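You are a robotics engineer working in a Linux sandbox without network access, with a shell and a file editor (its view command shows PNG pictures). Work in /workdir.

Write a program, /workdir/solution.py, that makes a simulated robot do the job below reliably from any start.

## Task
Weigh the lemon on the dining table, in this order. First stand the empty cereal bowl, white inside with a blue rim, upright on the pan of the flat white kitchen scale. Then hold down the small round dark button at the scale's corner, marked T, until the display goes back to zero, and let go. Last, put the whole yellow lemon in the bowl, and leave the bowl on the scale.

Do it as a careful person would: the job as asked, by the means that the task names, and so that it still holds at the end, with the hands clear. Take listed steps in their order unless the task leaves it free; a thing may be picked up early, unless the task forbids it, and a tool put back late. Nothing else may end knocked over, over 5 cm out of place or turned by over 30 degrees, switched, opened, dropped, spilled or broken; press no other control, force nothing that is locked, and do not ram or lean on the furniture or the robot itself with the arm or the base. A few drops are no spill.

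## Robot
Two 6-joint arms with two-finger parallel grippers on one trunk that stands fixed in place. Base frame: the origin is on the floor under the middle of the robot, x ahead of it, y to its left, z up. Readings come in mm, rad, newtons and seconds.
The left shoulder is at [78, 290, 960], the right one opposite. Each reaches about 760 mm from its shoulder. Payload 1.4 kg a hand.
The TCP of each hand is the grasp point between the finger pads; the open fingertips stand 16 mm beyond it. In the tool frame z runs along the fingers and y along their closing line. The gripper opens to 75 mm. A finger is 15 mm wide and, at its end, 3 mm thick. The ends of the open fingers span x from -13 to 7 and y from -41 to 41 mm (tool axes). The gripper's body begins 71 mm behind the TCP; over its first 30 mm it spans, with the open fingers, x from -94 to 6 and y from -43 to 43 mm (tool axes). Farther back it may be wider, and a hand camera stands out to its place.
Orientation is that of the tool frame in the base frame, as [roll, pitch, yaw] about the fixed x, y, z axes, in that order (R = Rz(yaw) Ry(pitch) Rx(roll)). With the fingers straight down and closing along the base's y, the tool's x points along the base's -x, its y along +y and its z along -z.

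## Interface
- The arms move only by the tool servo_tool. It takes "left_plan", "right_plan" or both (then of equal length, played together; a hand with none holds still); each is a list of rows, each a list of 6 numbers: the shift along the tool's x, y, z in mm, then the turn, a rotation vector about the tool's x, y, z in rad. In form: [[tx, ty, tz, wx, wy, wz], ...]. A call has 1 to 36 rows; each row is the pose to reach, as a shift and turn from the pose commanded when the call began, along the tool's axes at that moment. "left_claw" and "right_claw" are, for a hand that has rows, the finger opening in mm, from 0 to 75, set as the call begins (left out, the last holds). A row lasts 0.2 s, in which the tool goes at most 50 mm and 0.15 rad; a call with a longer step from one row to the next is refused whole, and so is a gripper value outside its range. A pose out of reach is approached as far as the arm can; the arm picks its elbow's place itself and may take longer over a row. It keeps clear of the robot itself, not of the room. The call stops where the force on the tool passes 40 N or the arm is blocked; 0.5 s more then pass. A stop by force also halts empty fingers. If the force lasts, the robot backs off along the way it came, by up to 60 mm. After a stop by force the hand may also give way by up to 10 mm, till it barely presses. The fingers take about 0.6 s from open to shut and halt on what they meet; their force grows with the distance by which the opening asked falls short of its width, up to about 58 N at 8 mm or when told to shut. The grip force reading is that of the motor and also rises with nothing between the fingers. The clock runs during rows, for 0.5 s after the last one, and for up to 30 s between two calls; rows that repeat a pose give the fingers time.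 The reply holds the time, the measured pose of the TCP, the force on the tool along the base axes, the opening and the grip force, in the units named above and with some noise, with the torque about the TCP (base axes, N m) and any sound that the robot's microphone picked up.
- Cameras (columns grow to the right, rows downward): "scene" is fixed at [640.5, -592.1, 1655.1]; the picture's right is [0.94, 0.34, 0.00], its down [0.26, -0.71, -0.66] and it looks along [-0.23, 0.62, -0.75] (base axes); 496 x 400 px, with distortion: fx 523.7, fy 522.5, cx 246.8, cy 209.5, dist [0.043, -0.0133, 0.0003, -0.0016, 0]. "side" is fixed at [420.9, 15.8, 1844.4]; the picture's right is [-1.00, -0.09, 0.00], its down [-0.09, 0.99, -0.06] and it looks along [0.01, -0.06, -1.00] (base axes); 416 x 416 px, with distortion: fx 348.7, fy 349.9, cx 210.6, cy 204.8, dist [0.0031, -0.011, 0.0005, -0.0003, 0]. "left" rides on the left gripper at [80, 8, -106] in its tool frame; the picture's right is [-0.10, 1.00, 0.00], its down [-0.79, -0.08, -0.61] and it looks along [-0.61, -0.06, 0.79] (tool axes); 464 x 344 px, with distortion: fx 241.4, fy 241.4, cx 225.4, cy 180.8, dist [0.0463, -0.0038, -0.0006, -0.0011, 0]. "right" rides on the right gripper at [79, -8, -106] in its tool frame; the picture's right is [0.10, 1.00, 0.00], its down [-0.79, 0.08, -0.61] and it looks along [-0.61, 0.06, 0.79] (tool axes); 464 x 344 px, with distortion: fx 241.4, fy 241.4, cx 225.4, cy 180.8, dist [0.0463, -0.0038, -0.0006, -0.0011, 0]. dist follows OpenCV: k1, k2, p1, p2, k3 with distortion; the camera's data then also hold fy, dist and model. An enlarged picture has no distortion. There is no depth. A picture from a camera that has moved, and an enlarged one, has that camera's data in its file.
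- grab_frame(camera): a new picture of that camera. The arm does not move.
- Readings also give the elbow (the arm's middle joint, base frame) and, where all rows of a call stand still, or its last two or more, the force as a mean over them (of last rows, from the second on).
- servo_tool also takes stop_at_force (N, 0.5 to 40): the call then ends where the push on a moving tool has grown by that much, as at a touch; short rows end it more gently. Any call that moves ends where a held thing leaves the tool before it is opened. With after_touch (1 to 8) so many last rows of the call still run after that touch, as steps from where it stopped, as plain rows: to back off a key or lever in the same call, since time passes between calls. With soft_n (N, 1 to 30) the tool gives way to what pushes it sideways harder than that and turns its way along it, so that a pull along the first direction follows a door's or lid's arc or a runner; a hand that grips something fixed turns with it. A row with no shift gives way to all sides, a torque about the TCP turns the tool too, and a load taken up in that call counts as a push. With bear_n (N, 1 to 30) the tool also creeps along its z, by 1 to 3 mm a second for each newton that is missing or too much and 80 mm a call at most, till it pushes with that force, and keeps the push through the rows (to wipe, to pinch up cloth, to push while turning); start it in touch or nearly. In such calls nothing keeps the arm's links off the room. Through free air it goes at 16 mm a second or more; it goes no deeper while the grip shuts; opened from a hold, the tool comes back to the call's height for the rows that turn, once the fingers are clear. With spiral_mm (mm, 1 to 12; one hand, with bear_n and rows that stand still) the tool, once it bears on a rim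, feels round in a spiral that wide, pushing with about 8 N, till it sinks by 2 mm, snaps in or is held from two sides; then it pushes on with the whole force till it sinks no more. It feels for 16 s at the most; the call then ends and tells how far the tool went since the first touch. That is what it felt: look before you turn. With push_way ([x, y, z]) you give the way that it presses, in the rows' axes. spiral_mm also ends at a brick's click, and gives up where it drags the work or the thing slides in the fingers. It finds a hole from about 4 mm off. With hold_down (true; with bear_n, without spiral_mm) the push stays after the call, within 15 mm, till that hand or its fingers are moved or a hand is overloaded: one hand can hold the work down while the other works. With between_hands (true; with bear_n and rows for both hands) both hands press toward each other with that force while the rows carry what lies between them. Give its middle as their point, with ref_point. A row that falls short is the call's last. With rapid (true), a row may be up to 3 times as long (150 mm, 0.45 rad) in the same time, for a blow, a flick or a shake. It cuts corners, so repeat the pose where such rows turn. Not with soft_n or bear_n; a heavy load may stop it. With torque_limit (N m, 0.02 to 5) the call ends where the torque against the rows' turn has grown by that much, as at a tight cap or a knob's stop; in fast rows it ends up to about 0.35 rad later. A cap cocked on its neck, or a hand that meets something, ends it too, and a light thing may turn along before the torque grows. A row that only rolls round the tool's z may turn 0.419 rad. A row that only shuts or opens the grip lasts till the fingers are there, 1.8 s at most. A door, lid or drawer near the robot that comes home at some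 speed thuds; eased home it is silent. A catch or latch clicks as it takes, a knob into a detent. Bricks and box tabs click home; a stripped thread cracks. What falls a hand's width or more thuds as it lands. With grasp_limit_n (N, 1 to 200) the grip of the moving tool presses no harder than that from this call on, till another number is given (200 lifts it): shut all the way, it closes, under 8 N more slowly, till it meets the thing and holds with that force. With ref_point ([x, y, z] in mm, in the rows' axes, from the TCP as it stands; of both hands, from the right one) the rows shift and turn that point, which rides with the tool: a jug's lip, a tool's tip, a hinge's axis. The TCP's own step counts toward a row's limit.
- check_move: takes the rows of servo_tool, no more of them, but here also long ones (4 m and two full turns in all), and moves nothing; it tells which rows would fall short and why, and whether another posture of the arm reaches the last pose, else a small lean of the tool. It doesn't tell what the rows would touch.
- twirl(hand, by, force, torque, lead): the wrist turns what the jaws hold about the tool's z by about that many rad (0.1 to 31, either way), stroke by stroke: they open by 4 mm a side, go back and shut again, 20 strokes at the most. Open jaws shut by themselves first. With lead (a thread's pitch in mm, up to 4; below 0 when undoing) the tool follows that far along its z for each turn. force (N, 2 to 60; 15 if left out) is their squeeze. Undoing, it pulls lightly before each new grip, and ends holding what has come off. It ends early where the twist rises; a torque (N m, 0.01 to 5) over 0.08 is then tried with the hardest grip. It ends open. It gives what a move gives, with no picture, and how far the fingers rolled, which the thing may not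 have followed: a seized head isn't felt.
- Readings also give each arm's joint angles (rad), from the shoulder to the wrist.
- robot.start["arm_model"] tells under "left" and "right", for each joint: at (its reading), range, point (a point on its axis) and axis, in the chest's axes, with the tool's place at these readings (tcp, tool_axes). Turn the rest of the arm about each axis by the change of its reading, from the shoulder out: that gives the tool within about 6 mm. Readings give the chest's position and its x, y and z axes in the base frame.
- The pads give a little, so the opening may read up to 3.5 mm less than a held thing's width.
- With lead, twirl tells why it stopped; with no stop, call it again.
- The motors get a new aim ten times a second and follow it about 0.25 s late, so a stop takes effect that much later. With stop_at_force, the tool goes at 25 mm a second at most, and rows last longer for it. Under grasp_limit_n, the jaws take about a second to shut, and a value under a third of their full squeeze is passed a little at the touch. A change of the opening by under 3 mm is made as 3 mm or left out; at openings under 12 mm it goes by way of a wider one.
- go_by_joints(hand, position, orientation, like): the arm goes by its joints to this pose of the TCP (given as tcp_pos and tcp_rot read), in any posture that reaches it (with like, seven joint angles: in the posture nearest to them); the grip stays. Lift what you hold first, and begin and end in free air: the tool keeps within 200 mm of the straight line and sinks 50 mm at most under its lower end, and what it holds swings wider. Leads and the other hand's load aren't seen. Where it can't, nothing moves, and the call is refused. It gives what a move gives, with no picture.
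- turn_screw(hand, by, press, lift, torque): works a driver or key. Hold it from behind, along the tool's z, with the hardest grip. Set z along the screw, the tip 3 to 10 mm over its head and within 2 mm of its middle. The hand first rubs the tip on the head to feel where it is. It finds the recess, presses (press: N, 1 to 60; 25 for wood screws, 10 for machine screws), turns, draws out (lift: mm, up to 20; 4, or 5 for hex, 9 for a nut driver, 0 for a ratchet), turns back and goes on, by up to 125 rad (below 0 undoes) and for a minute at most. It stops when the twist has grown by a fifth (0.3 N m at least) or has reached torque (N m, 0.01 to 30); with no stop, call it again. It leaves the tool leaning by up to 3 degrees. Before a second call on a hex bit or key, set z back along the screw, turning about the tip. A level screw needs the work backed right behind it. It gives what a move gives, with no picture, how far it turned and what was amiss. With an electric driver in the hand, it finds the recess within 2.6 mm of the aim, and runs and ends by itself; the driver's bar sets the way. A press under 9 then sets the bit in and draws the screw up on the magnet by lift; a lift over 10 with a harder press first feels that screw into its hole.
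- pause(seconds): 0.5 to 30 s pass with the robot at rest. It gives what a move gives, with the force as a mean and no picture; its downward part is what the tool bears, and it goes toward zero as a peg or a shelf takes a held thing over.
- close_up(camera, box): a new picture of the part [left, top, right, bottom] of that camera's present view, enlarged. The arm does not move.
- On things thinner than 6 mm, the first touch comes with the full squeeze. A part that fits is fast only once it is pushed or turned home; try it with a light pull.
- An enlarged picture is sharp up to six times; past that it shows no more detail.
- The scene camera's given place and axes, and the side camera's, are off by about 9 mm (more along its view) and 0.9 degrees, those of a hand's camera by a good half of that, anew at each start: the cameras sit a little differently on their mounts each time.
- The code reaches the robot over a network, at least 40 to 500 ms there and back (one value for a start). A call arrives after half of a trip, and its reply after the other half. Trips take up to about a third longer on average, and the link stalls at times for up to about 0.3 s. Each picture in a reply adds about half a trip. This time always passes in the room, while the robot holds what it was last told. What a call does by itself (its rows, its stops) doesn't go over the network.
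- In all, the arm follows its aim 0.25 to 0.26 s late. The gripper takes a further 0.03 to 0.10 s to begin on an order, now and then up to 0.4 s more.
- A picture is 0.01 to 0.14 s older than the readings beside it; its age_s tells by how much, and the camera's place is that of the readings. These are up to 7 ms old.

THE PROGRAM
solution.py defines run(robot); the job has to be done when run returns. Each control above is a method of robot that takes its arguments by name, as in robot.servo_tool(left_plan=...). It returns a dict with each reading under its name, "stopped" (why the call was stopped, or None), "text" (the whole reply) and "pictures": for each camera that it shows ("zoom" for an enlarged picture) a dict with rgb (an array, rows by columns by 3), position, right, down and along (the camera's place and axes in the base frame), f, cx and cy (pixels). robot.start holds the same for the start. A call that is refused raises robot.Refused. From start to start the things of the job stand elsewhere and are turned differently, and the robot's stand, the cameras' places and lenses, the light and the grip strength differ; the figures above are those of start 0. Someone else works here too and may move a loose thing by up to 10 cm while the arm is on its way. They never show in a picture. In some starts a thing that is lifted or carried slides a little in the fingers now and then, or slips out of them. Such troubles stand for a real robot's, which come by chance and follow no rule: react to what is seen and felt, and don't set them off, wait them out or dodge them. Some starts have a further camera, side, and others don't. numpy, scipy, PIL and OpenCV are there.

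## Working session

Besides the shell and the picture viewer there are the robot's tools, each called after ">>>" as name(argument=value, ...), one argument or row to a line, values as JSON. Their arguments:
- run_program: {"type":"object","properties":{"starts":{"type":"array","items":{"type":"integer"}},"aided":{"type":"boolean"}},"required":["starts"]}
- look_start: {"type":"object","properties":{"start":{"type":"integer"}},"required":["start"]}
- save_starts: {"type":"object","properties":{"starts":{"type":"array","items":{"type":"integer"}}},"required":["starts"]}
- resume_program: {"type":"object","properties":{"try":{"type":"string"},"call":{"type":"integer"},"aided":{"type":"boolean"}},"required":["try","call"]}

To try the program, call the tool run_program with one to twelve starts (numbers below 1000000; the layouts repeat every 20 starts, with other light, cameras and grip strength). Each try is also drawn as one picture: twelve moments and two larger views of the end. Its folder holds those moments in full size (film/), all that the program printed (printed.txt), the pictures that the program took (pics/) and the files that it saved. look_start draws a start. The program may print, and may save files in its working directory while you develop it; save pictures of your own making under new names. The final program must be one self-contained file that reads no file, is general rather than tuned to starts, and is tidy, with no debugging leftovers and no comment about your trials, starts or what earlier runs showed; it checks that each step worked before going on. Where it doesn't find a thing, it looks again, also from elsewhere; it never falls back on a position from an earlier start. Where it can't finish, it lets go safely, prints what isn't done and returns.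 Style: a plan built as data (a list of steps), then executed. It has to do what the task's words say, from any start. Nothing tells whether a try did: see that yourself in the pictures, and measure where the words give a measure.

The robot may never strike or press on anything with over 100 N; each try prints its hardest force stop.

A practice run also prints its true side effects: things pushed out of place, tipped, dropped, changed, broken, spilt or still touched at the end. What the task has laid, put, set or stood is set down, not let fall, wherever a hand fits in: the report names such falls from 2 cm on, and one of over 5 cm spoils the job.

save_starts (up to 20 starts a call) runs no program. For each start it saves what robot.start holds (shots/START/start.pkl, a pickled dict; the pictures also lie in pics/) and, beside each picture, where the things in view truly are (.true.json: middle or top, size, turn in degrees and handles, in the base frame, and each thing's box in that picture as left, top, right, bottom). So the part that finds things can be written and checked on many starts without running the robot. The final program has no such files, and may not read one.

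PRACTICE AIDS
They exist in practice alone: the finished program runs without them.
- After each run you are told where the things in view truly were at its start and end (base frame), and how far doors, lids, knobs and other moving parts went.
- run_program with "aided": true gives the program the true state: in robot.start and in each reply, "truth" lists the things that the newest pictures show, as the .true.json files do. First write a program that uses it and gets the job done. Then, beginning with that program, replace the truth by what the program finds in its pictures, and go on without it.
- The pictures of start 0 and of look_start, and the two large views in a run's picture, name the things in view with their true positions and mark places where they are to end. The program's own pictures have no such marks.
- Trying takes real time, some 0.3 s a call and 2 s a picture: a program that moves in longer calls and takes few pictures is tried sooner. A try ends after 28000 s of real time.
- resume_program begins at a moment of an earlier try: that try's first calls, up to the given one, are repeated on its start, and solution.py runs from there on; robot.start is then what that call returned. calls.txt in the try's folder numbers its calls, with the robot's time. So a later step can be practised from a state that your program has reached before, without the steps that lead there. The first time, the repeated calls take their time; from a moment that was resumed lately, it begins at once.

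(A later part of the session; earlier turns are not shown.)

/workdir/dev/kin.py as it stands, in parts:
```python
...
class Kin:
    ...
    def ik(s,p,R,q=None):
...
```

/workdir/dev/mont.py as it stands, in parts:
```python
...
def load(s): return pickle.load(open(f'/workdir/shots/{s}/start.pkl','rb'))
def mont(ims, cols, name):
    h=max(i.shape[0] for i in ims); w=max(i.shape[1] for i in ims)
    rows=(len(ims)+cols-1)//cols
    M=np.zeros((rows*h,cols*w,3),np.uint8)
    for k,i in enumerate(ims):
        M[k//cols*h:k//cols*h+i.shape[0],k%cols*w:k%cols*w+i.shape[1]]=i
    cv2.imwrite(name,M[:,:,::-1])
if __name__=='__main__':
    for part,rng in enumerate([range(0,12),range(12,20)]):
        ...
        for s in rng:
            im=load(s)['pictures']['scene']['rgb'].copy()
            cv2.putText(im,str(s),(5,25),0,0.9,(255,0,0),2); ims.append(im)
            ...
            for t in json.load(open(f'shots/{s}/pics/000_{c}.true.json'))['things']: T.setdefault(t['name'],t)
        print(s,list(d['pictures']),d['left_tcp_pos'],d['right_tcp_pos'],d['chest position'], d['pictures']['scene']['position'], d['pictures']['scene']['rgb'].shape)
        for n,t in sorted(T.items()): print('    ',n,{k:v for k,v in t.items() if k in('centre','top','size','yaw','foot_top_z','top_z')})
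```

>>> save_starts(
  starts=[20,21,22,23,24,25,26,27,28,29,30,31,32,33,34,35,36,37,38,39],
)

```text
shots/20: start.pkl, pics/000_scene.true.json, pics/000_right.true.json, pics/000_left.true.json, pics/000_side.true.json
shots/21: start.pkl, pics/000_scene.true.json, pics/000_right.true.json, pics/000_left.true.json, pics/000_side.true.json
shots/22: start.pkl, pics/000_scene.true.json, pics/000_right.true.json, pics/000_left.true.json, pics/000_side.true.json
shots/23: start.pkl, pics/000_scene.true.json, pics/000_right.true.json, pics/000_left.true.json, pics/000_side.true.json
shots/24: start.pkl, pics/000_scene.true.json, pics/000_right.true.json, pics/000_left.true.json, pics/000_side.true.json
shots/25: start.pkl, pics/000_scene.true.json, pics/000_right.true.json, pics/000_left.true.json, pics/000_side.true.json
shots/26: start.pkl, pics/000_scene.true.json, pics/000_right.true.json, pics/000_left.true.json, pics/000_side.true.json
shots/27: start.pkl, pics/000_scene.true.json, pics/000_right.true.json, pics/000_left.true.json, pics/000_side.true.json
shots/28: start.pkl, pics/000_scene.true.json, pics/000_right.true.json, pics/000_left.true.json, pics/000_side.true.json
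shots/29: start.pkl, pics/000_scene.true.json, pics/000_right.true.json, pics/000_left.true.json, pics/000_side.true.json
shots/30: start.pkl, pics/000_scene.true.json, pics/000_right.true.json, pics/000_left.true.json, pics/000_side.true.json
shots/31: start.pkl, pics/000_scene.true.json, pics/000_right.true.json, pics/000_left.true.json, pics/000_side.true.json
shots/32: start.pkl, pics/000_scene.true.json, pics/000_right.true.json, pics/000_left.true.json, pics/000_side.true.json
shots/33: start.pkl, pics/000_scene.true.json, pics/000_right.true.json, pics/000_left.true.json, pics/000_side.true.json
shots/34: start.pkl, pics/000_scene.true.json, pics/000_right.true.json, pics/000_left.true.json, pics/000_side.true.json
shots/35: start.pkl, pics/000_scene.true.json, pics/000_right.true.json, pics/000_left.true.json, pics/000_side.true.json
shots/36: start.pkl, pics/000_scene.true.json, pics/000_right.true.json, pics/000_left.true.json, pics/000_side.true.json
shots/37: start.pkl, pics/000_scene.true.json, pics/000_right.true.json, pics/000_left.true.json, pics/000_side.true.json
shots/38: start.pkl, pics/000_scene.true.json, pics/000_right.true.json, pics/000_left.true.json, pics/000_side.true.json
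shots/39: start.pkl, pics/000_scene.true.json, pics/000_right.true.json, pics/000_left.true.json, pics/000_side.true.json
```

```bash
cd /workdir; cat > dev/m3.py <<'E'
import sys; sys.path.insert(0,'dev')
from mont import *
def truth(s):
    d=load(s);T={}
    for c in d['pictures']:
        for t in json.load(open(f'/workdir/shots/{s}/pics/000_{c}.true.json'))['things']: T.setdefault(t['name'],t)
    return T
if __name__=='__main__':
  ims=[]
  for s in range(20,40):
    d=load(s);T=truth(s)
    print(s,list(d['pictures']),d['pictures']['scene']['position'],T['cereal bowl']['centre'],T['kitchen scale']['centre'],T['kitchen scale']['yaw'],T['lemon']['centre'],T['lemon']['corners'])
    im=d['pictures']['scene']['rgb'].copy(); cv2.putText(im,str(s),(5,25),0,0.9,(255,0,0),2); ims.append(cv2.resize(im,None,fx=.7,fy=.7,interpolation=cv2.INTER_AREA))
  mont(ims,5,'dev/scene2.png')
E
python3 dev/m3.py
```

```text
20 ['scene', 'right', 'left', 'side'] [ 782.8  450.8 1622.2] [533.0, -182.0, 781.0] [600.0, 60.0, 759.0] -90.0 [515.0, 315.0, 777.0] [[501.0, 289.0, 777.0], [537.0, 302.0, 772.0], [539.0, 333.0, 791.0], [490.0, 326.0, 774.0]]
21 ['scene', 'right', 'left', 'side'] [ 744.5 -808.3 1403.2] [462.0, -287.0, 781.0] [550.0, 10.0, 759.0] -90.0 [440.0, 130.0, 777.0] [[448.0, 105.0, 772.0], [470.0, 127.0, 791.0], [429.0, 155.0, 774.0], [412.0, 119.0, 777.0]]
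22 ['scene', 'right', 'left', 'side'] [1114.5 -200.  1513.3] [614.0, -172.0, 781.0] [550.0, 60.0, 759.0] -90.0 [435.0, 233.0, 777.0] [[415.0, 213.0, 775.0], [464.0, 222.0, 791.0], [450.0, 254.0, 775.0], [408.0, 246.0, 769.0]]
23 ['scene', 'right', 'left', 'side'] [ 757.3  562.9 1477.4] [536.0, -165.0, 781.0] [600.0, 110.0, 759.0] -90.0 [547.0, 273.0, 777.0] [[540.0, 243.0, 791.0], [573.0, 279.0, 774.0], [542.0, 302.0, 777.0], [522.0, 269.0, 772.0]]
24 ['scene', 'right', 'left', 'side'] [1128.7  607.1 1518.8] [558.0, -227.0, 781.0] [550.0, 10.0, 759.0] -90.0 [540.0, 152.0, 777.0] [[525.0, 131.0, 775.0], [566.0, 138.0, 768.0], [560.0, 171.0, 775.0], [512.0, 163.0, 791.0]]
25 ['scene', 'right', 'left', 'side'] [1269.4 -568.6 1725.1] [591.0, -145.0, 781.0] [600.0, 110.0, 759.0] -90.0 [484.0, 315.0, 777.0] [[480.0, 288.0, 775.0], [513.0, 324.0, 791.0], [483.0, 341.0, 775.0], [455.0, 309.0, 768.0]]
26 ['scene', 'right', 'left', 'side'] [ 596.2 -795.8 1481.3] [559.0, -202.0, 781.0] [600.0, 10.0, 759.0] -90.0 [489.0, 138.0, 777.0] [[492.0, 110.0, 775.0], [516.0, 154.0, 791.0], [482.0, 163.0, 775.0], [462.0, 126.0, 769.0]]
27 ['scene', 'right', 'left', 'side'] [ 872.4 -356.3 1682.9] [580.0, -311.0, 781.0] [500.0, 10.0, 759.0] -90.0 [382.0, 177.0, 777.0] [[361.0, 159.0, 775.0], [411.0, 165.0, 791.0], [398.0, 198.0, 775.0], [357.0, 192.0, 769.0]]
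28 ['scene', 'right', 'left', 'side'] [ 931.   307.5 1595.7] [670.0, -156.0, 781.0] [600.0, 60.0, 759.0] -90.0 [514.0, 337.0, 777.0] [[529.0, 315.0, 775.0], [535.0, 357.0, 768.0], [502.0, 362.0, 775.0], [494.0, 313.0, 791.0]]
29 ['scene', 'right', 'left', 'side'] [ 293.5 -668.6 1607.2] [524.0, -225.0, 781.0] [500.0, 110.0, 759.0] -90.0 [535.0, 265.0, 777.0] [[522.0, 237.0, 791.0], [562.0, 265.0, 774.0], [536.0, 294.0, 777.0], [509.0, 266.0, 772.0]]
30 ['scene', 'right', 'left', 'side'] [ 927.8  441.3 1458. ] [602.0, -147.0, 781.0] [550.0, 110.0, 759.0] -90.0 [462.0, 277.0, 777.0] [[467.0, 248.0, 777.0], [488.0, 281.0, 772.0], [465.0, 307.0, 788.0], [436.0, 271.0, 774.0]]
31 ['scene', 'right', 'left', 'side'] [1049.2 -193.3 1435.5] [647.0, -144.0, 781.0] [600.0, 60.0, 759.0] -90.0 [622.0, 189.0, 777.0] [[609.0, 162.0, 768.0], [641.0, 168.0, 775.0], [633.0, 217.0, 791.0], [601.0, 204.0, 775.0]]
32 ['scene', 'right', 'left', 'side'] [ 948.4  452.3 1428.3] [549.0, -162.0, 781.0] [600.0, 60.0, 759.0] -90.0 [518.0, 249.0, 777.0] [[504.0, 228.0, 775.0], [545.0, 237.0, 768.0], [537.0, 270.0, 775.0], [489.0, 259.0, 791.0]]
33 ['scene', 'right', 'left', 'side'] [ 486.1 -723.2 1553.8] [527.0, -169.0, 781.0] [550.0, 60.0, 759.0] -90.0 [447.0, 187.0, 777.0] [[440.0, 158.0, 768.0], [470.0, 171.0, 775.0], [452.0, 217.0, 791.0], [423.0, 197.0, 775.0]]
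34 ['scene', 'right', 'left', 'side'] [1080.   261.2 1444.6] [528.0, -212.0, 781.0] [600.0, 10.0, 759.0] -90.0 [505.0, 223.0, 777.0] [[514.0, 196.0, 775.0], [528.0, 244.0, 791.0], [493.0, 246.0, 775.0], [482.0, 205.0, 769.0]]
35 ['scene', 'right', 'left', 'side'] [1069.3  299.8 1462.5] [472.0, -274.0, 781.0] [550.0, 60.0, 759.0] -90.0 [461.0, 316.0, 777.0] [[463.0, 288.0, 775.0], [489.0, 330.0, 791.0], [456.0, 342.0, 775.0], [434.0, 305.0, 769.0]]
36 ['scene', 'right', 'left', 'side'] [ 719.3 -728.6 1478.4] [633.0, -125.0, 781.0] [550.0, 60.0, 759.0] -90.0 [486.0, 187.0, 777.0] [[497.0, 160.0, 777.0], [510.0, 196.0, 772.0], [482.0, 216.0, 788.0], [461.0, 175.0, 774.0]]
37 ['scene', 'right', 'left', 'side'] [ 127.2 -493.1 1630.7] [573.0, -144.0, 781.0] [550.0, 60.0, 759.0] -90.0 [481.0, 218.0, 777.0] [[466.0, 191.0, 791.0], [500.0, 201.0, 775.0], [497.0, 243.0, 768.0], [464.0, 241.0, 775.0]]
38 ['scene', 'right', 'left', 'side'] [ 967.   131.7 1637.2] [600.0, -202.0, 781.0] [550.0, 10.0, 759.0] -90.0 [461.0, 287.0, 777.0] [[473.0, 263.0, 775.0], [485.0, 304.0, 769.0], [453.0, 313.0, 775.0], [438.0, 266.0, 791.0]]
39 ['scene', 'right', 'left', 'side'] [1005.7 -806.8 1811.6] [593.0, -250.0, 781.0] [500.0, 60.0, 759.0] -90.0 [388.0, 193.0, 777.0] [[402.0, 169.0, 775.0], [405.0, 219.0, 791.0], [371.0, 212.0, 775.0], [369.0, 170.0, 769.0]]
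```

View /workdir/dev/scene2.png

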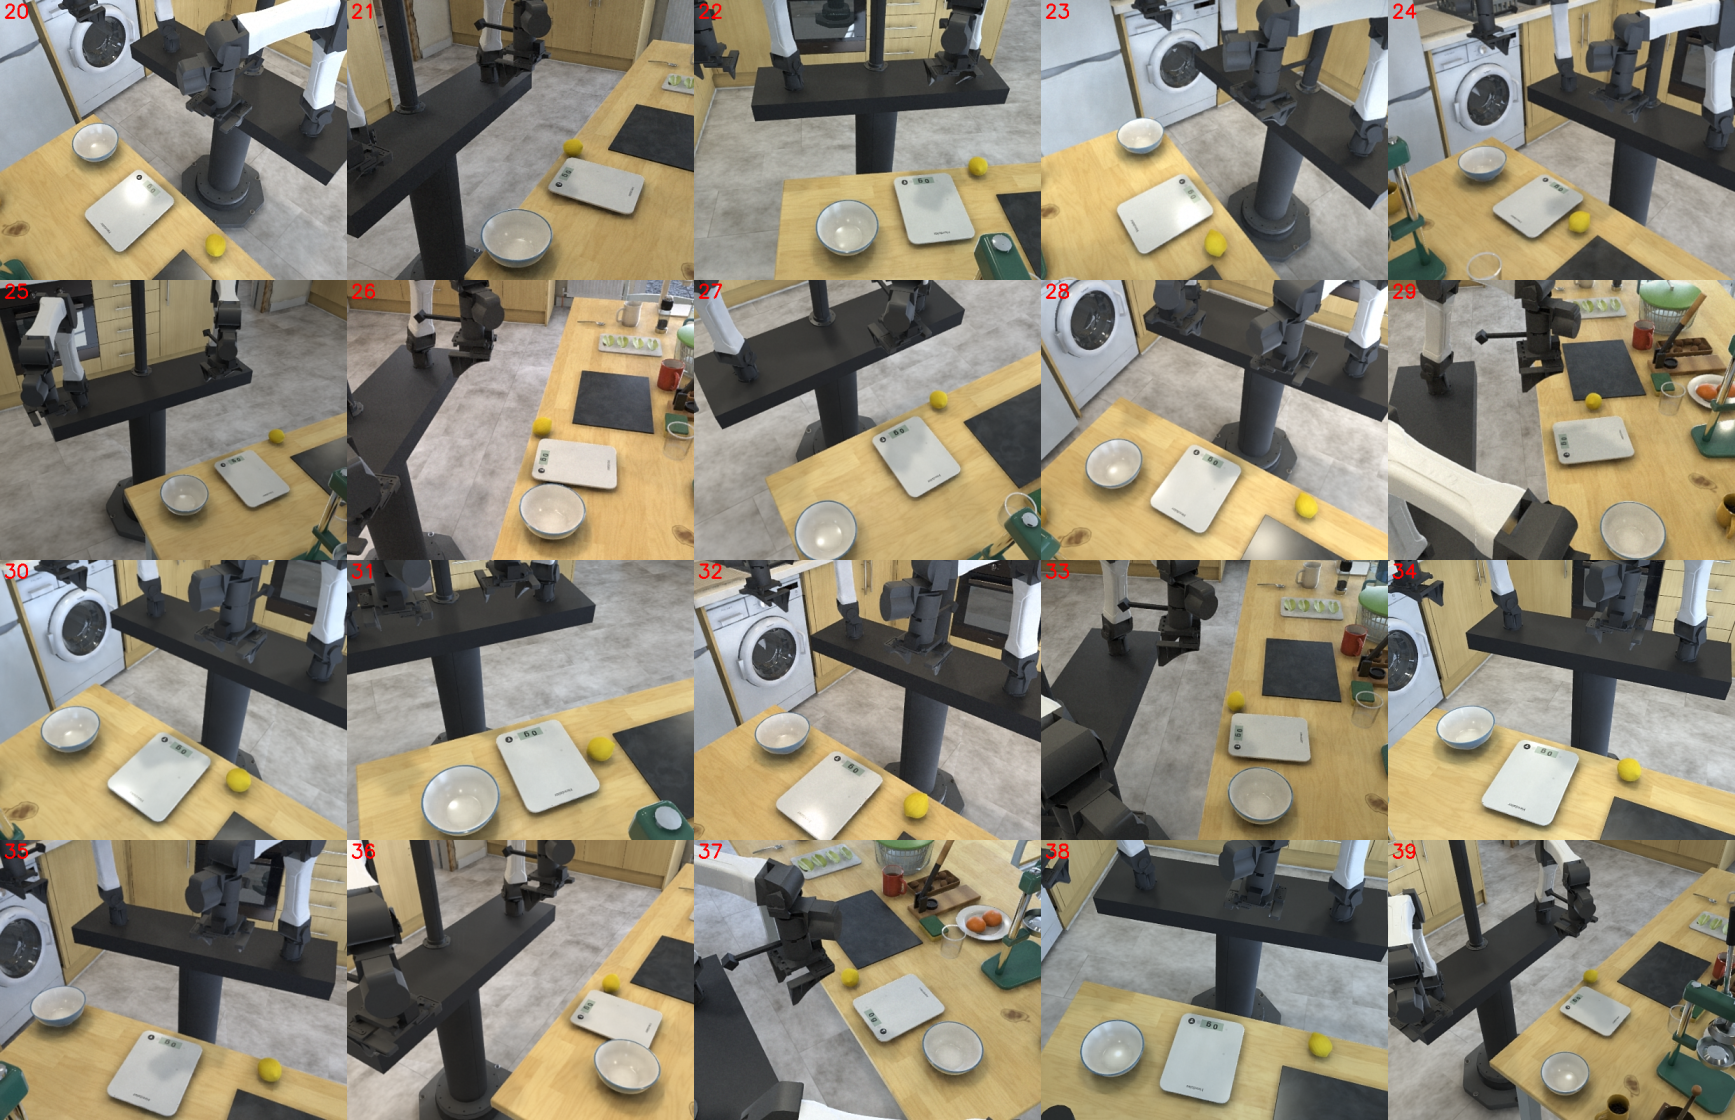

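```bash
cd /workdir; cat > dev/explib.py <<'E'
import numpy as np, pickle, time
from scipy.spatial.transform import Rotation as Rot
np.set_printoptions(precision=2,suppress=True,linewidth=160)
def rotv(v): return Rot.from_rotvec(v).as_matrix()
def logr(R): return Rot.from_matrix(R).as_rotvec()
def rpy(a): return Rot.from_euler('xyz',a).as_matrix()
def tool(az,tilt,roll=0):
    az,tilt,roll=np.radians([az,tilt,roll])
    return rotv([0,0,az])@rotv([0,-tilt,0])@np.diag([-1.,1,-1])@rotv([0,0,roll])
LOG=[]
def keep(tag,r):
    LOG.append((tag,r)); pickle.dump(LOG,open('log.pkl','wb')); return r
class Arm:
    def __init__(s,robot,side):
        s.robot=robot;s.side=side;s.last=robot.start
        s.p,s.R=s.meas()
    def meas(s): return np.array(s.last[s.side+'_tcp_pos']),rpy(s.last[s.side+'_tcp_rot'])
    def go(s,p,R,step=35,hold=1,tag='',**kw):
        p=np.array(p,float); d=s.R.T@(p-s.p); w=logr(s.R.T@R)
        n=int(max(1,np.ceil(np.linalg.norm(d)/step),np.ceil(np.linalg.norm(w)/0.12)))
        rows=[list(np.r_[d,w]*min(1,(i+1)/n)) for i in range(n+hold)]
        if 'claw' in kw: kw[s.side+'_claw']=kw.pop('claw')
        t=time.time()
        s.last=s.robot.servo_tool(**{s.side+'_plan':rows},**kw)
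        s.p,s.R=p,R
        m,M=s.meas()
        print(tag,s.side,'t',s.last['time'],'cmd',p,'err',m-p,'rot',np.degrees(logr(M@R.T)),'F',s.last[s.side+'_ft_force'],'gap',s.last[s.side+'_finger_gap'],s.last['stopped'],list(s.last.get('pictures',{})),'q',s.last[s.side+'_joint angles'],round(time.time()-t,1))
        return keep(tag,s.last)
def things(r): return {t['name']:t for t in r['truth']} if isinstance(r['truth'],list) else r['truth']
E
cat dev/explib.py > solution.py; cat >> solution.py <<'E'
def run(robot):
    keep('start',robot.start)
    print(robot.start['truth'])
    L=Arm(robot,'left');Rr=Arm(robot,'right')
    r=L.go([520,100,960],tool(-25,0),tag='a')
    print(r['text']); print(r.keys())
    keep('a',robot.grab_frame(camera='left'))
    z=keep('az',robot.close_up(camera='left',box=[116,86,348,258])); print(z['text'], {k:v for k,v in z['pictures']['zoom'].items() if k!='rgb'},z['pictures']['zoom']['rgb'].shape)
    L.go([500,60,880],tool(-25,0),tag='b'); keep('b',robot.grab_frame(camera='left'))
    keep('bz',robot.close_up(camera='left',box=[116,86,348,258]))
    L.go([500,60,880],tool(-25,0),tag='c',claw=0,hold=4); keep('c',robot.grab_frame(camera='left'))
    L.go([514,5,810],tool(-30,15),tag='d'); keep('d',robot.grab_frame(camera='left'))
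    keep('dz',robot.close_up(camera='left',box=[166,86,326,206]))
    L.go([500,60,880],tool(-25,0),tag='e',claw=75); 
    L.go([490,315,880],tool(0,0),tag='f'); keep('f',robot.grab_frame(camera='left'))
    L.go([490,315,850],tool(0,20),tag='g'); keep('g',robot.grab_frame(camera='left'))
    keep('gs',robot.close_up(camera='scene',box=[230,0,430,200]))
    Rr.go([400,-220,950],tool(14,0),tag='h'); keep('h',robot.grab_frame(camera='right'))
    Rr.go([400,-220,790],tool(14,35),tag='i'); keep('i',robot.grab_frame(camera='right'))
    Rr.go([400,-220,900],tool(14,25),tag='j');
    Rr.go([440,-205,880],tool(14,25,90),tag='k'); keep('k',robot.grab_frame(camera='right'))
    keep('ks',robot.grab_frame(camera='scene'))
    Rr.go([440,-205,880],tool(14,25,-90),tag='l'); keep('l',robot.grab_frame(camera='right'))
    keep('ls',robot.grab_frame(camera='scene'))
    keep('bs',robot.close_up(camera='scene',box=[215,290,325,400]))
    keep('ss',robot.close_up(camera='side',box=[100,190,200,280]))
E
```

```text
(no output)
```

>>> run_program(
  starts=[0],
  aided=true,
)

```text
start 0: the program ran to its end; ended at 37 s after 30 calls; force stops 0; side effects: none; picture: runs/003_start0/film.png
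truly, at the start (base frame, mm): cereal bowl middle [533.0, -182.0, 781.0], turned 87.0 degrees; kitchen scale pan top [618.0, 60.0, 768.0], turned -90.0 degrees; kitchen scale tare button middle [514.0, 5.0, 769.0], slid to -0.0 (shut 0.0, open 2.0); lemon middle [515.0, 315.0, 777.0]; kitchen scale middle [600.0, 60.0, 759.0], turned -90.0 degrees
truly, at the end (base frame, mm): cereal bowl middle [553.0, -267.0, 781.0], turned 87.0 degrees; kitchen scale pan top [618.0, 60.0, 768.0], turned -90.0 degrees; kitchen scale tare button middle [514.0, 5.0, 769.0], slid to -0.0 (shut 0.0, open 2.0); lemon middle [515.0, 315.0, 777.0]; kitchen scale middle [600.0, 60.0, 759.0], turned -90.0 degrees; slate mat middle [707.0, 426.0, 753.0], turned 178.0 degrees
truly, parts that move: kitchen scale tare button slides from 0 (shut) to 2 (open) mm: -0 at the start, -0 to -0 on the way, -0 at the end
eft hand out of reach, approached as far as the arm can', 'right_tcp_pos', 'right_tcp_rot', 'right_ft_force', 'right_torque', 'right_finger_gap', 'right_grip_force', 'right_joint angles', 'right_elbow', "left joints allow a turn about the tool's z of", 'chest position', 'chest axes', 'truth', 'pictures'])
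2.02 times; it has an f, cx and cy of its own {'position': array([ 325.3,  148.7, 1087.8]), 'right': array([ 0.3 ,  0.95, -0.  ]), 'down': array([ 0.75, -0.23,  0.63]), 'along': array([ 0.6 , -0.19, -0.78]), 'f': 487.7, 'cx': 218.5, 'cy': 191.3, 'age_s': 0.099} (348, 464, 3)
b left t 3.8 cmd [500.  60. 880.] err [-105.3   21.7   26.7] rot [-0.81 -0.88 13.22] F [1.0, -0.7, 2.0] gap 74.9 None [] q [0.541, 0.67, 0.0, 1.215, 1.234, 1.569, 0.335] 2.8
c left t 6.8 cmd [500.  60. 880.] err [-105.9   22.    24.1] rot [-0.7  -0.73 13.16] F [-0.3, 0.4, 1.3] gap 0.0 None [] q [0.541, 0.674, 0.0, 1.22, 1.23, 1.569, 0.335] 4.0
d left t 8.8 cmd [514.   5. 810.] err [-92.1  22.4  24.2] rot [-0.86 -0.52 13.42] F [1.0, -1.2, 1.1] gap 0.0 None [] q [0.644, 0.71, 0.0, 1.435, 0.735, 1.656, 0.346] 2.9
e left t 11.1 cmd [500.  60. 880.] err [-108.4   20.6   13.4] rot [ 0.47  0.02 12.88] F [-0.6, 0.8, -1.8] gap 74.9 None [] q [0.55, 0.698, 0.0, 1.229, 1.222, 1.576, 0.339] 3.0
f left t 13.7 cmd [490. 315. 880.] err [-165.1   12.8   19.5] rot [ 0.03  0.   13.21] F [1.0, 0.8, 0.6] gap 74.9 None [] q [-0.122, 0.194, 0.0, 1.939, 1.011, 1.571, 0.108] 4.6
g left t 15.7 cmd [490. 315. 850.] err [-164.6   12.4   19.1] rot [-0.68 -0.08 13.14] F [5.6, 0.2, 0.5] gap 74.9 None [] q [-0.101, -0.073, 0.0, 2.349, 0.518, 1.602, 0.124] 3.2
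h right t 19.4 cmd [ 400. -220.  950.] err [-1.4 -0.7  0.5] rot [ 0.19 -0.37  0.19] F [-5.8, -1.3, -1.8] gap 74.9 None [] q [0.23, 0.464, 0.0, 1.367, 1.304, 1.569, -0.017] 6.0
i right t 22.1 cmd [ 400. -220.  790.] err [4.6 1.  4.5] rot [ 0.05 -0.53  0.02] F [-0.1, -0.1, 2.4] gap 74.9 None [] q [0.23, 0.283, 0.0, 2.429, -0.188, 1.564, -0.012] 7.1
j right t 24.3 cmd [ 400. -220.  900.] err [-0.7  0.4 -5.6] rot [-0.29  0.83  0.09] F [-0.2, 0.6, -1.5] gap 74.9 None [] q [0.232, 0.133, 0.0, 2.044, 0.545, 1.566, -0.014] 6.4
k right t 28.1 cmd [ 440. -205.  880.] err [1.1 0.9 3.6] rot [-0.29 -0.27  0.74] F [-1.4, 0.5, 1.6] gap 74.9 None [] q [0.112, 0.195, 0.0, 2.101, 0.408, 1.513, 1.438] 12.7
l right t 35.3 cmd [ 440. -205.  880.] err [ 0.  -0.1 -2.6] rot [-0.05  0.68 -0.2 ] F [5.5, 1.3, -0.2] gap 74.9 None [] q [0.38, 0.211, 0.0, 2.103, 0.408, 1.627, -1.443] 23.8
```

```bash
cd /workdir; ls runs/003_start0 runs/003_start0/pics | head -70; head -c 4500 runs/003_start0/printed.txt; head -20 runs/003_start0/calls.txt | cut -c1-250
```

```text
runs/003_start0:
calls.txt
film
film.png
log.pkl
pics
printed.txt
solution.py

runs/003_start0/pics:
000_left.json
000_left.png
000_right.json
000_right.png
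000_scene.json
000_scene.png
000_side.json
000_side.png
002_left.json
002_left.png
003_zoom.json
003_zoom.png
005_left.json
005_left.png
006_zoom.json
006_zoom.png
009_left.json
009_left.png
011_left.json
011_left.png
012_zoom.json
012_zoom.png
016_left.json
016_left.png
018_left.json
018_left.png
019_zoom.json
019_zoom.png
022_right.json
022_right.png
024_right.json
024_right.png
028_right.json
028_right.png
029_scene.json
029_scene.png
032_right.json
032_right.png
033_scene.json
033_scene.png
034_zoom.json
034_zoom.png
035_zoom.json
035_zoom.png
[{'name': 'cereal bowl', 'centre': [533.0, -182.0, 781.0], 'size': [150.0, 150.0, 61.0], 'yaw': 87.0, 'tilt': 0, 'foot_top_z': [750.0, 811.0]}, {'name': 'kitchen scale pan', 'top': [618.0, 60.0, 768.0], 'size': [146.0, 140.0], 'yaw': -90.0}, {'name': 'kitchen scale tare button', 'centre': [514.0, 5.0, 769.0], 'handles': [[514.0, 5.0, 771.0]], 'moves': 'slides', 'axis': [0.0, 0.0, -1.0], 'now': -0.0, 'shut_open': [0.0, 2.0]}, {'name': 'lemon', 'centre': [515.0, 315.0, 777.0], 'corners': [[501.0, 289.0, 777.0], [537.0, 302.0, 772.0], [539.0, 333.0, 791.0], [490.0, 326.0, 774.0]], 'top_z': 804.0}, {'name': 'kitchen scale', 'centre': [600.0, 60.0, 759.0], 'size': [170.0, 220.0, 18.0], 'yaw': -90.0, 'tilt': 0, 'foot_top_z': [750.0, 768.0]}]
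a left t 1.4 cmd [520. 100. 960.] err [-117.    23.7   24.2] rot [-0.49 -0.81 13.28] F [-9.2, 4.6, -3.6] gap 74.9 None [] q [0.447, 0.639, 0.0, 0.958, 1.527, 1.571, 0.243] 2.8
time: 1.4
left_tcp_pos: [403.0, 123.7, 984.2]
left_tcp_rot: [-3.138, 0.016, 2.937]
left_ft_force: [-9.2, 4.6, -3.6]
left_torque: [-0.03, -0.08, 0.04]
left_finger_gap: 74.9
left_grip_force: 0.0
left_joint angles: [0.447, 0.639, 0.0, 0.958, 1.527, 1.571, 0.243]
left_elbow: [219.8, 223.0, 1172.1]
left hand out of reach, approached as far as the arm can: row 4 (row 4: joint 4 at its end (1 is at the shoulder); short by 23.0 mm and 0.035 rad)
right_tcp_pos: [266.5, -462.0, 1000.5]
right_tcp_rot: [-3.133, 0.004, 3.138]
right_ft_force: [0.6, 0.1, 0.8]
right_torque: [0.01, 0.02, 0.02]
right_finger_gap: 74.9
right_grip_force: 0.1
right_joint angles: [-0.571, 0.094, 0.0, 1.644, 1.396, 1.576, -0.567]
right_elbow: [98.0, -324.1, 1223.0]
left joints allow a turn about the tool's z of: [2.269, -1.745]
chest position: [-0.0, -0.2, 960.0]
chest axes: [[1.0, 0.0, 0.0], [0.0, 1.0, 0.0], [0.0, 0.0, 1.0]]
dict_keys(['stopped', 'text', 'time', 'left_tcp_pos', 'left_tcp_rot', 'left_ft_force', 'left_torque', 'left_finger_gap', 'left_grip_force', 'left_joint angles', 'left_elbow', 'left hand out of reach, approached as far as the arm can', 'right_tcp_pos', 'right_tcp_rot', 'right_ft_force', 'right_torque', 'right_finger_gap', 'right_grip_force', 'right_joint angles', 'right_elbow', "left joints allow a turn about the tool's z of", 'chest position', 'chest axes', 'truth', 'pictures'])
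2.02 times; it has an f, cx and cy of its own {'position': array([ 325.3,  148.7, 1087.8]), 'right': array([ 0.3 ,  0.95, -0.  ]), 'down': array([ 0.75, -0.23,  0.63]), 'along': array([ 0.6 , -0.19, -0.78]), 'f': 487.7, 'cx': 218.5, 'cy': 191.3, 'age_s': 0.099} (348, 464, 3)
b left t 3.8 cmd [500.  60. 880.] err [-105.3   21.7   26.7] rot [-0.81 -0.88 13.22] F [1.0, -0.7, 2.0] gap 74.9 None [] q [0.541, 0.67, 0.0, 1.215, 1.234, 1.569, 0.335] 2.8
c left t 6.8 cmd [500.  60. 880.] err [-105.9   22.    24.1] rot [-0.7  -0.73 13.16] F [-0.3, 0.4, 1.3] gap 0.0 None [] q [0.541, 0.674, 0.0, 1.22, 1.23, 1.569, 0.335] 4.0
d left t 8.8 cmd [514.   5. 810.] err [-92.1  22.4  24.2] rot [-0.86 -0.52 13.42] F [1.0, -1.2, 1.1] gap 0.0 None [] q [0.644, 0.71, 0.0, 1.435, 0.735, 1.656, 0.346] 2.9
e left t 11.1 cmd [500.  60. 880.] err [-108.4   20.6   13.4] rot [ 0.47  0.02 12.88] F [-0.6, 0.8, -1.8] gap 74.9 None [] q [0.55, 0.698, 0.0, 1.229, 1.222, 1.576, 0.339] 3.0
f left t 13.7 cmd [490. 315. 880.] err [-165.1   12.8   19.5] rot [ 0.03  0.   13.21] F [1.0, 0.8, 0.6] gap 74.9 None [] q [-0.122, 0.194, 0.0, 1.939, 1.011, 1.571, 0.108] 4.6
g left t 15.7 cmd [490. 315. 850.] err [-164.6   12.4   19.1] rot [-0.68 -0.08 13.14] F [5.6, 0.2, 0.5] gap 74.9 None [] q [-0.101, -0.073, 0.0, 2.349, 0.518, 1.602, 0.124] 3.2
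h right t 19.4 cmd [ 400. -220.  950.] err [-1.4 -0.7  0.5] rot [ 0.19 -0.37  0.19] F [-5.8, -1.3, -1.8] gap 74.9 None [] q [0.23, 0.464, 0.0, 1.367, 1.304, 1.569, -0.017] 6.0
i right t 22.1 cmd [ 400. -220.  790.] err [4.6 1.  4.5] rot [ 0.05 -0.53  0.02] F [-0.1, -0.1, 2.4] gap 74.9 None [] q [0.23, 0.283, 0.0, 2.429, -0.188, 1.564, -0.012] 7.1
j right t 24.3 cmd [ 400. -220.  900.] err [-0.7  0.4 -5.6] rot [-0.29  0.83  0.09] F [-0.2, 0.6, -1.5] gap 74.9 None [] q [0.232, 0.133, 0.0, 2.044, 0.545, 1.566, -0.014] 6.4
k right t 28.1 cmd [ 440. -205.  880.] err [1.1 0.9 3.6] rot [-0.29 -0.27  0.74] F [-1.4, 0.5, 1.6] gap 74.9 None [] q [0.112, 0.195, 0.0, 2.101, 0.408, 1.513, 1.438] 12.7
l right t 35.3 cmd [ 440. -205.  880.] err [ 0.  -0.1 -2.6] rot [-0.05  0.68 -0.2 ] F [5.5, 1.3, -0.2] gap 74.9 None [] q [0.38, 0.211, 0.0, 2.103, 0.408, 1.627, -1.443] 23.8
1 1.4 s servo_tool
2 1.7 s grab_frame
3 2.1 s close_up
4 3.8 s servo_tool
5 4.1 s grab_frame
6 4.5 s close_up
7 6.8 s servo_tool
8 7.0 s grab_frame
9 8.8 s servo_tool
10 9.0 s grab_frame
11 9.4 s close_up
12 11.1 s servo_tool
13 13.7 s servo_tool
14 14.0 s grab_frame
15 15.7 s servo_tool
16 16.0 s grab_frame
17 16.4 s close_up
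18 19.4 s servo_tool
19 19.7 s grab_frame
20 22.1 s servo_tool
```

View /workdir/runs/003_start0/film.png

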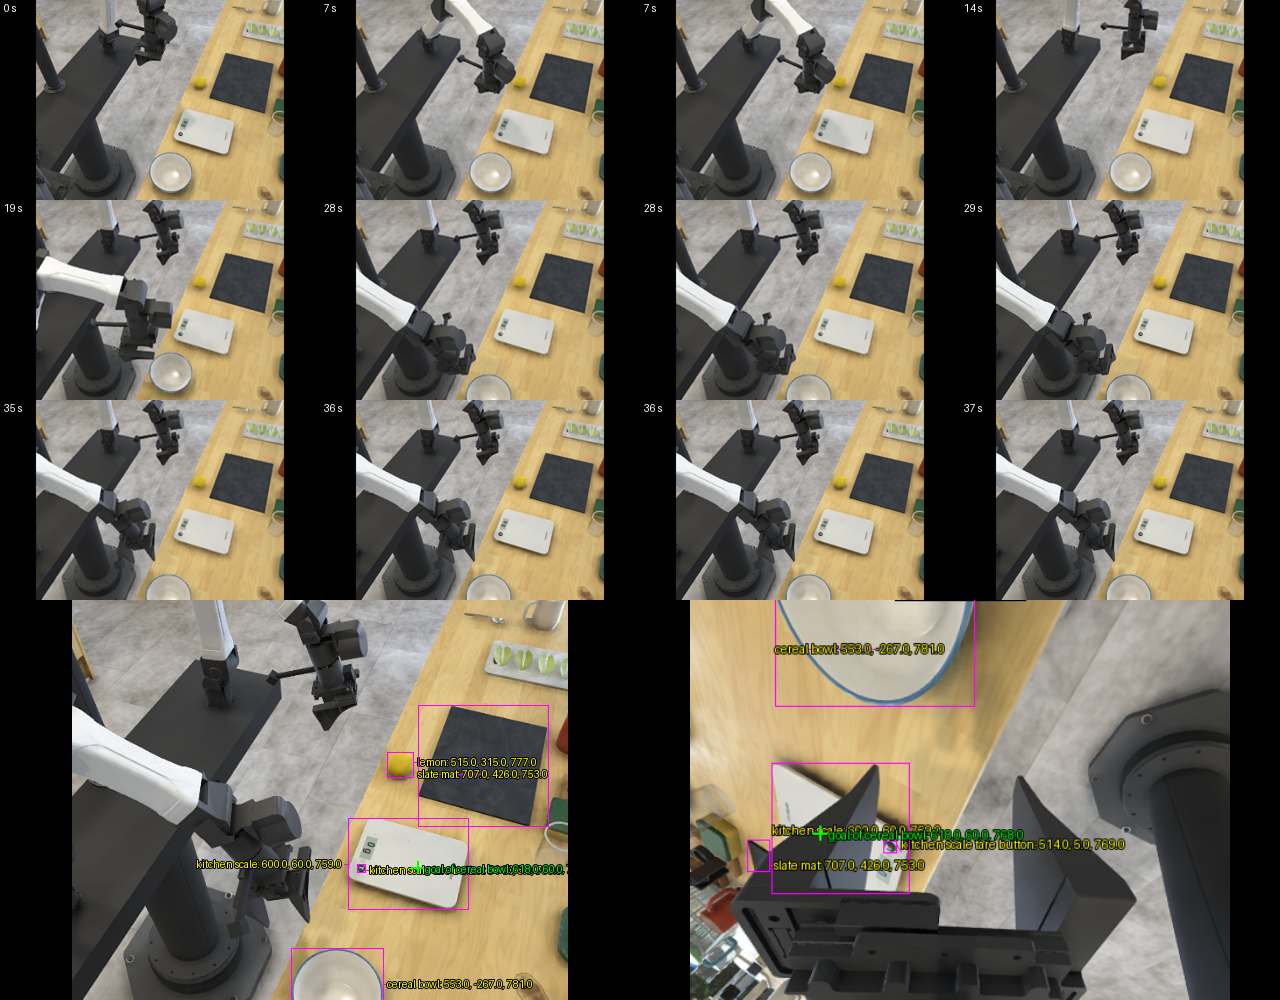

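```bash
cd /workdir; cat > dev/show.py <<'E'
import sys,pickle; sys.path.insert(0,'/workdir/dev')
from mont import *
run=sys.argv[1]; tags=sys.argv[2].split(',') if len(sys.argv)>2 and sys.argv[2]!='all' else None
cols=int(sys.argv[3]) if len(sys.argv)>3 else 4
L=pickle.load(open(f'/workdir/runs/{run}/log.pkl','rb'))
ims=[]
for tag,r in L:
    if tag=='start' or (tags and tag not in tags): continue
    for c,p in r.get('pictures',{}).items():
        im=p['rgb'].copy(); cv2.putText(im,tag,(5,25),0,0.9,(255,0,0),2); ims.append(im)
mont(ims,cols,'/workdir/dev/show.png')
E
python3 dev/show.py 003_start0 a,b,bz,c,d,dz,g,gs,h,i,k,ss
```

```text
(no output)
```

View /workdir/dev/show.png

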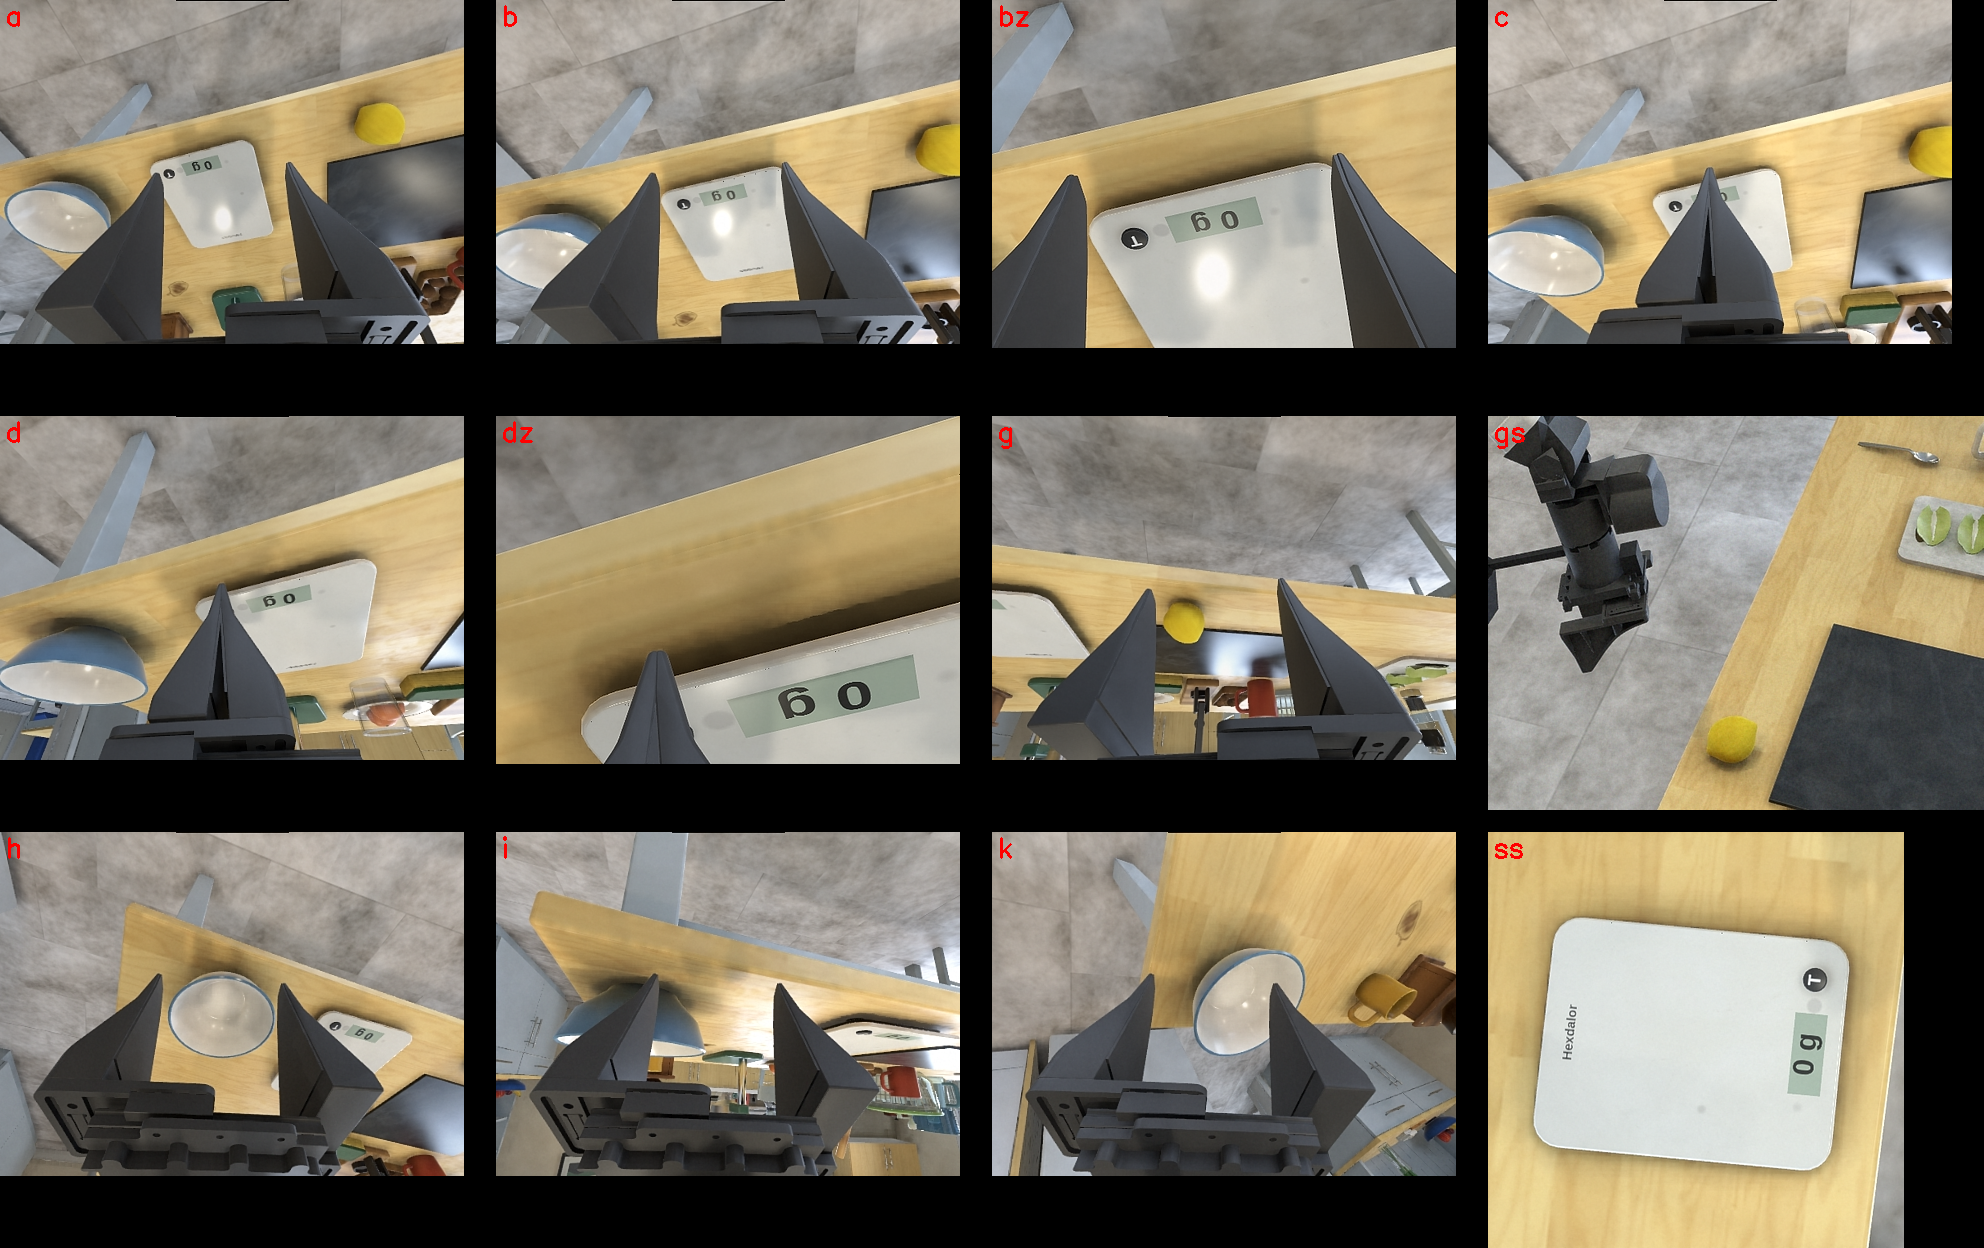

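```bash
cd /workdir; python3 - <<'E'
src=open('dev/kin.py').read()
kin=src[src.index('J=[0,1'):src.index('def tool(')]
e=open('dev/explib.py').read()
e=e.replace("LOG=[]",kin+"LOG=[]")
e=e.replace("s.p,s.R=s.meas()\n","s.p,s.R=s.meas(); s.kin=Kin(robot.start,side)\n")
e=e.replace("        if 'claw' in kw","""        q=np.array(s.last[s.side+'_joint angles'])[J]
        for r in rows:
            q,err=s.kin.ik(s.p+s.R@np.array(r[:3]),s.R@rotv(r[3:]),q)
            if err>1: print(tag,'UNREACHABLE',q,err); return
        if 'claw' in kw""")
e+='''
    
def zoom_at(robot,cam,pic,P,half,tag):
    d=np.array(P)-pic['position']; z=d@pic['along']
    u=pic['cx']+pic['f']*(d@pic['right'])/z; v=pic['cy']+pic['f']*(d@pic['down'])/z
    h=pic['f']*half/z; H,W=pic['rgb'].shape[:2]
    box=[max(0,u-h*W/H),max(0,v-h),min(W,u+h*W/H),min(H,v+h)]
    try: return keep(tag,robot.close_up(camera=cam,box=[int(b) for b in box]))
    except Exception as ex: print(tag,ex,box)
def snap(robot,cam,tag,P=None,half=60):
    r=keep(tag,robot.grab_frame(camera=cam))
    if P is not None: zoom_at(robot,cam,r['pictures'][cam],P,half,tag+'z')
    return r
'''
open('dev/explib.py','w').write(e)
E
cat dev/explib.py > solution.py; cat >> solution.py <<'E'
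def run(robot):
    keep('start',robot.start)
    L=Arm(robot,'left');Rr=Arm(robot,'right')
    # start 9: bowl 524,-225; scale 500,110; button 414,55; lemon 535,264
    L.go([430,130,920],tool(-20,-5),tag='a0')
    L.go([500,110,900],tool(-20,8),tag='a'); snap(robot,'left','a',[500,110,768],140)
    L.go([470,90,830],tool(-25,0),tag='b'); snap(robot,'left','b',[414,90,768],70)
    L.go([414,55,830],tool(-60,0),tag='c',claw=0); snap(robot,'left','c',[414,75,768],70)
    L.go([414,55,800],tool(-60,0),tag='d'); snap(robot,'left','d',[414,55,768],50)
    L.go([414,55,880],tool(-30,0),tag='e0',claw=75)
    L.go([535,264,880],tool(-4,10),tag='e'); snap(robot,'left','e',[535,264,777],60)
    L.go([535,264,840],tool(-4,5,80),tag='f'); snap(robot,'left','f',[535,264,777],60)
    L.go([535,264,840],tool(-4,5,-80),tag='g'); snap(robot,'left','g',[535,264,777],60)
    L.go([400,264,860],tool(-4,25),tag='h0')
    L.go([340,230,790],tool(-20,40),tag='h'); snap(robot,'left','h',[535,264,777],60); 
    snap(robot,'left','h2',[400,150,760],40)
    L.go([340,230,900],tool(-20,20),tag='i0')
    Rr.go([330,-260,900],tool(8,20),tag='j0')
    Rr.go([330,-260,800],tool(8,45),tag='j'); snap(robot,'right','j',[524,-225,781],90)
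    Rr.go([330,-260,770],tool(8,52),tag='k'); snap(robot,'right','k',[524,-225,781],90)
    Rr.go([330,-260,900],tool(8,20),tag='l0')
    Rr.go([380,-120,900],tool(0,0),tag='l1')
    L.go([370,120,910],tool(-20,0),tag='l2')
    L.go([370,120,910],tool(-90,45),tag='l'); snap(robot,'left','l',[400,-120,950],120)
    Rr.go([380,-120,900],tool(90,0),tag='m'); snap(robot,'left','m',[380,-120,950],120)
    Rr.go([380,-120,900],tool(90,0),tag='n',claw=0,hold=4); snap(robot,'left','n',[380,-120,950],120)
    snap(robot,'side','o',[500,110,768],130)
    snap(robot,'side','p',[535,264,777],60)
E
```

```text
(no output)
```

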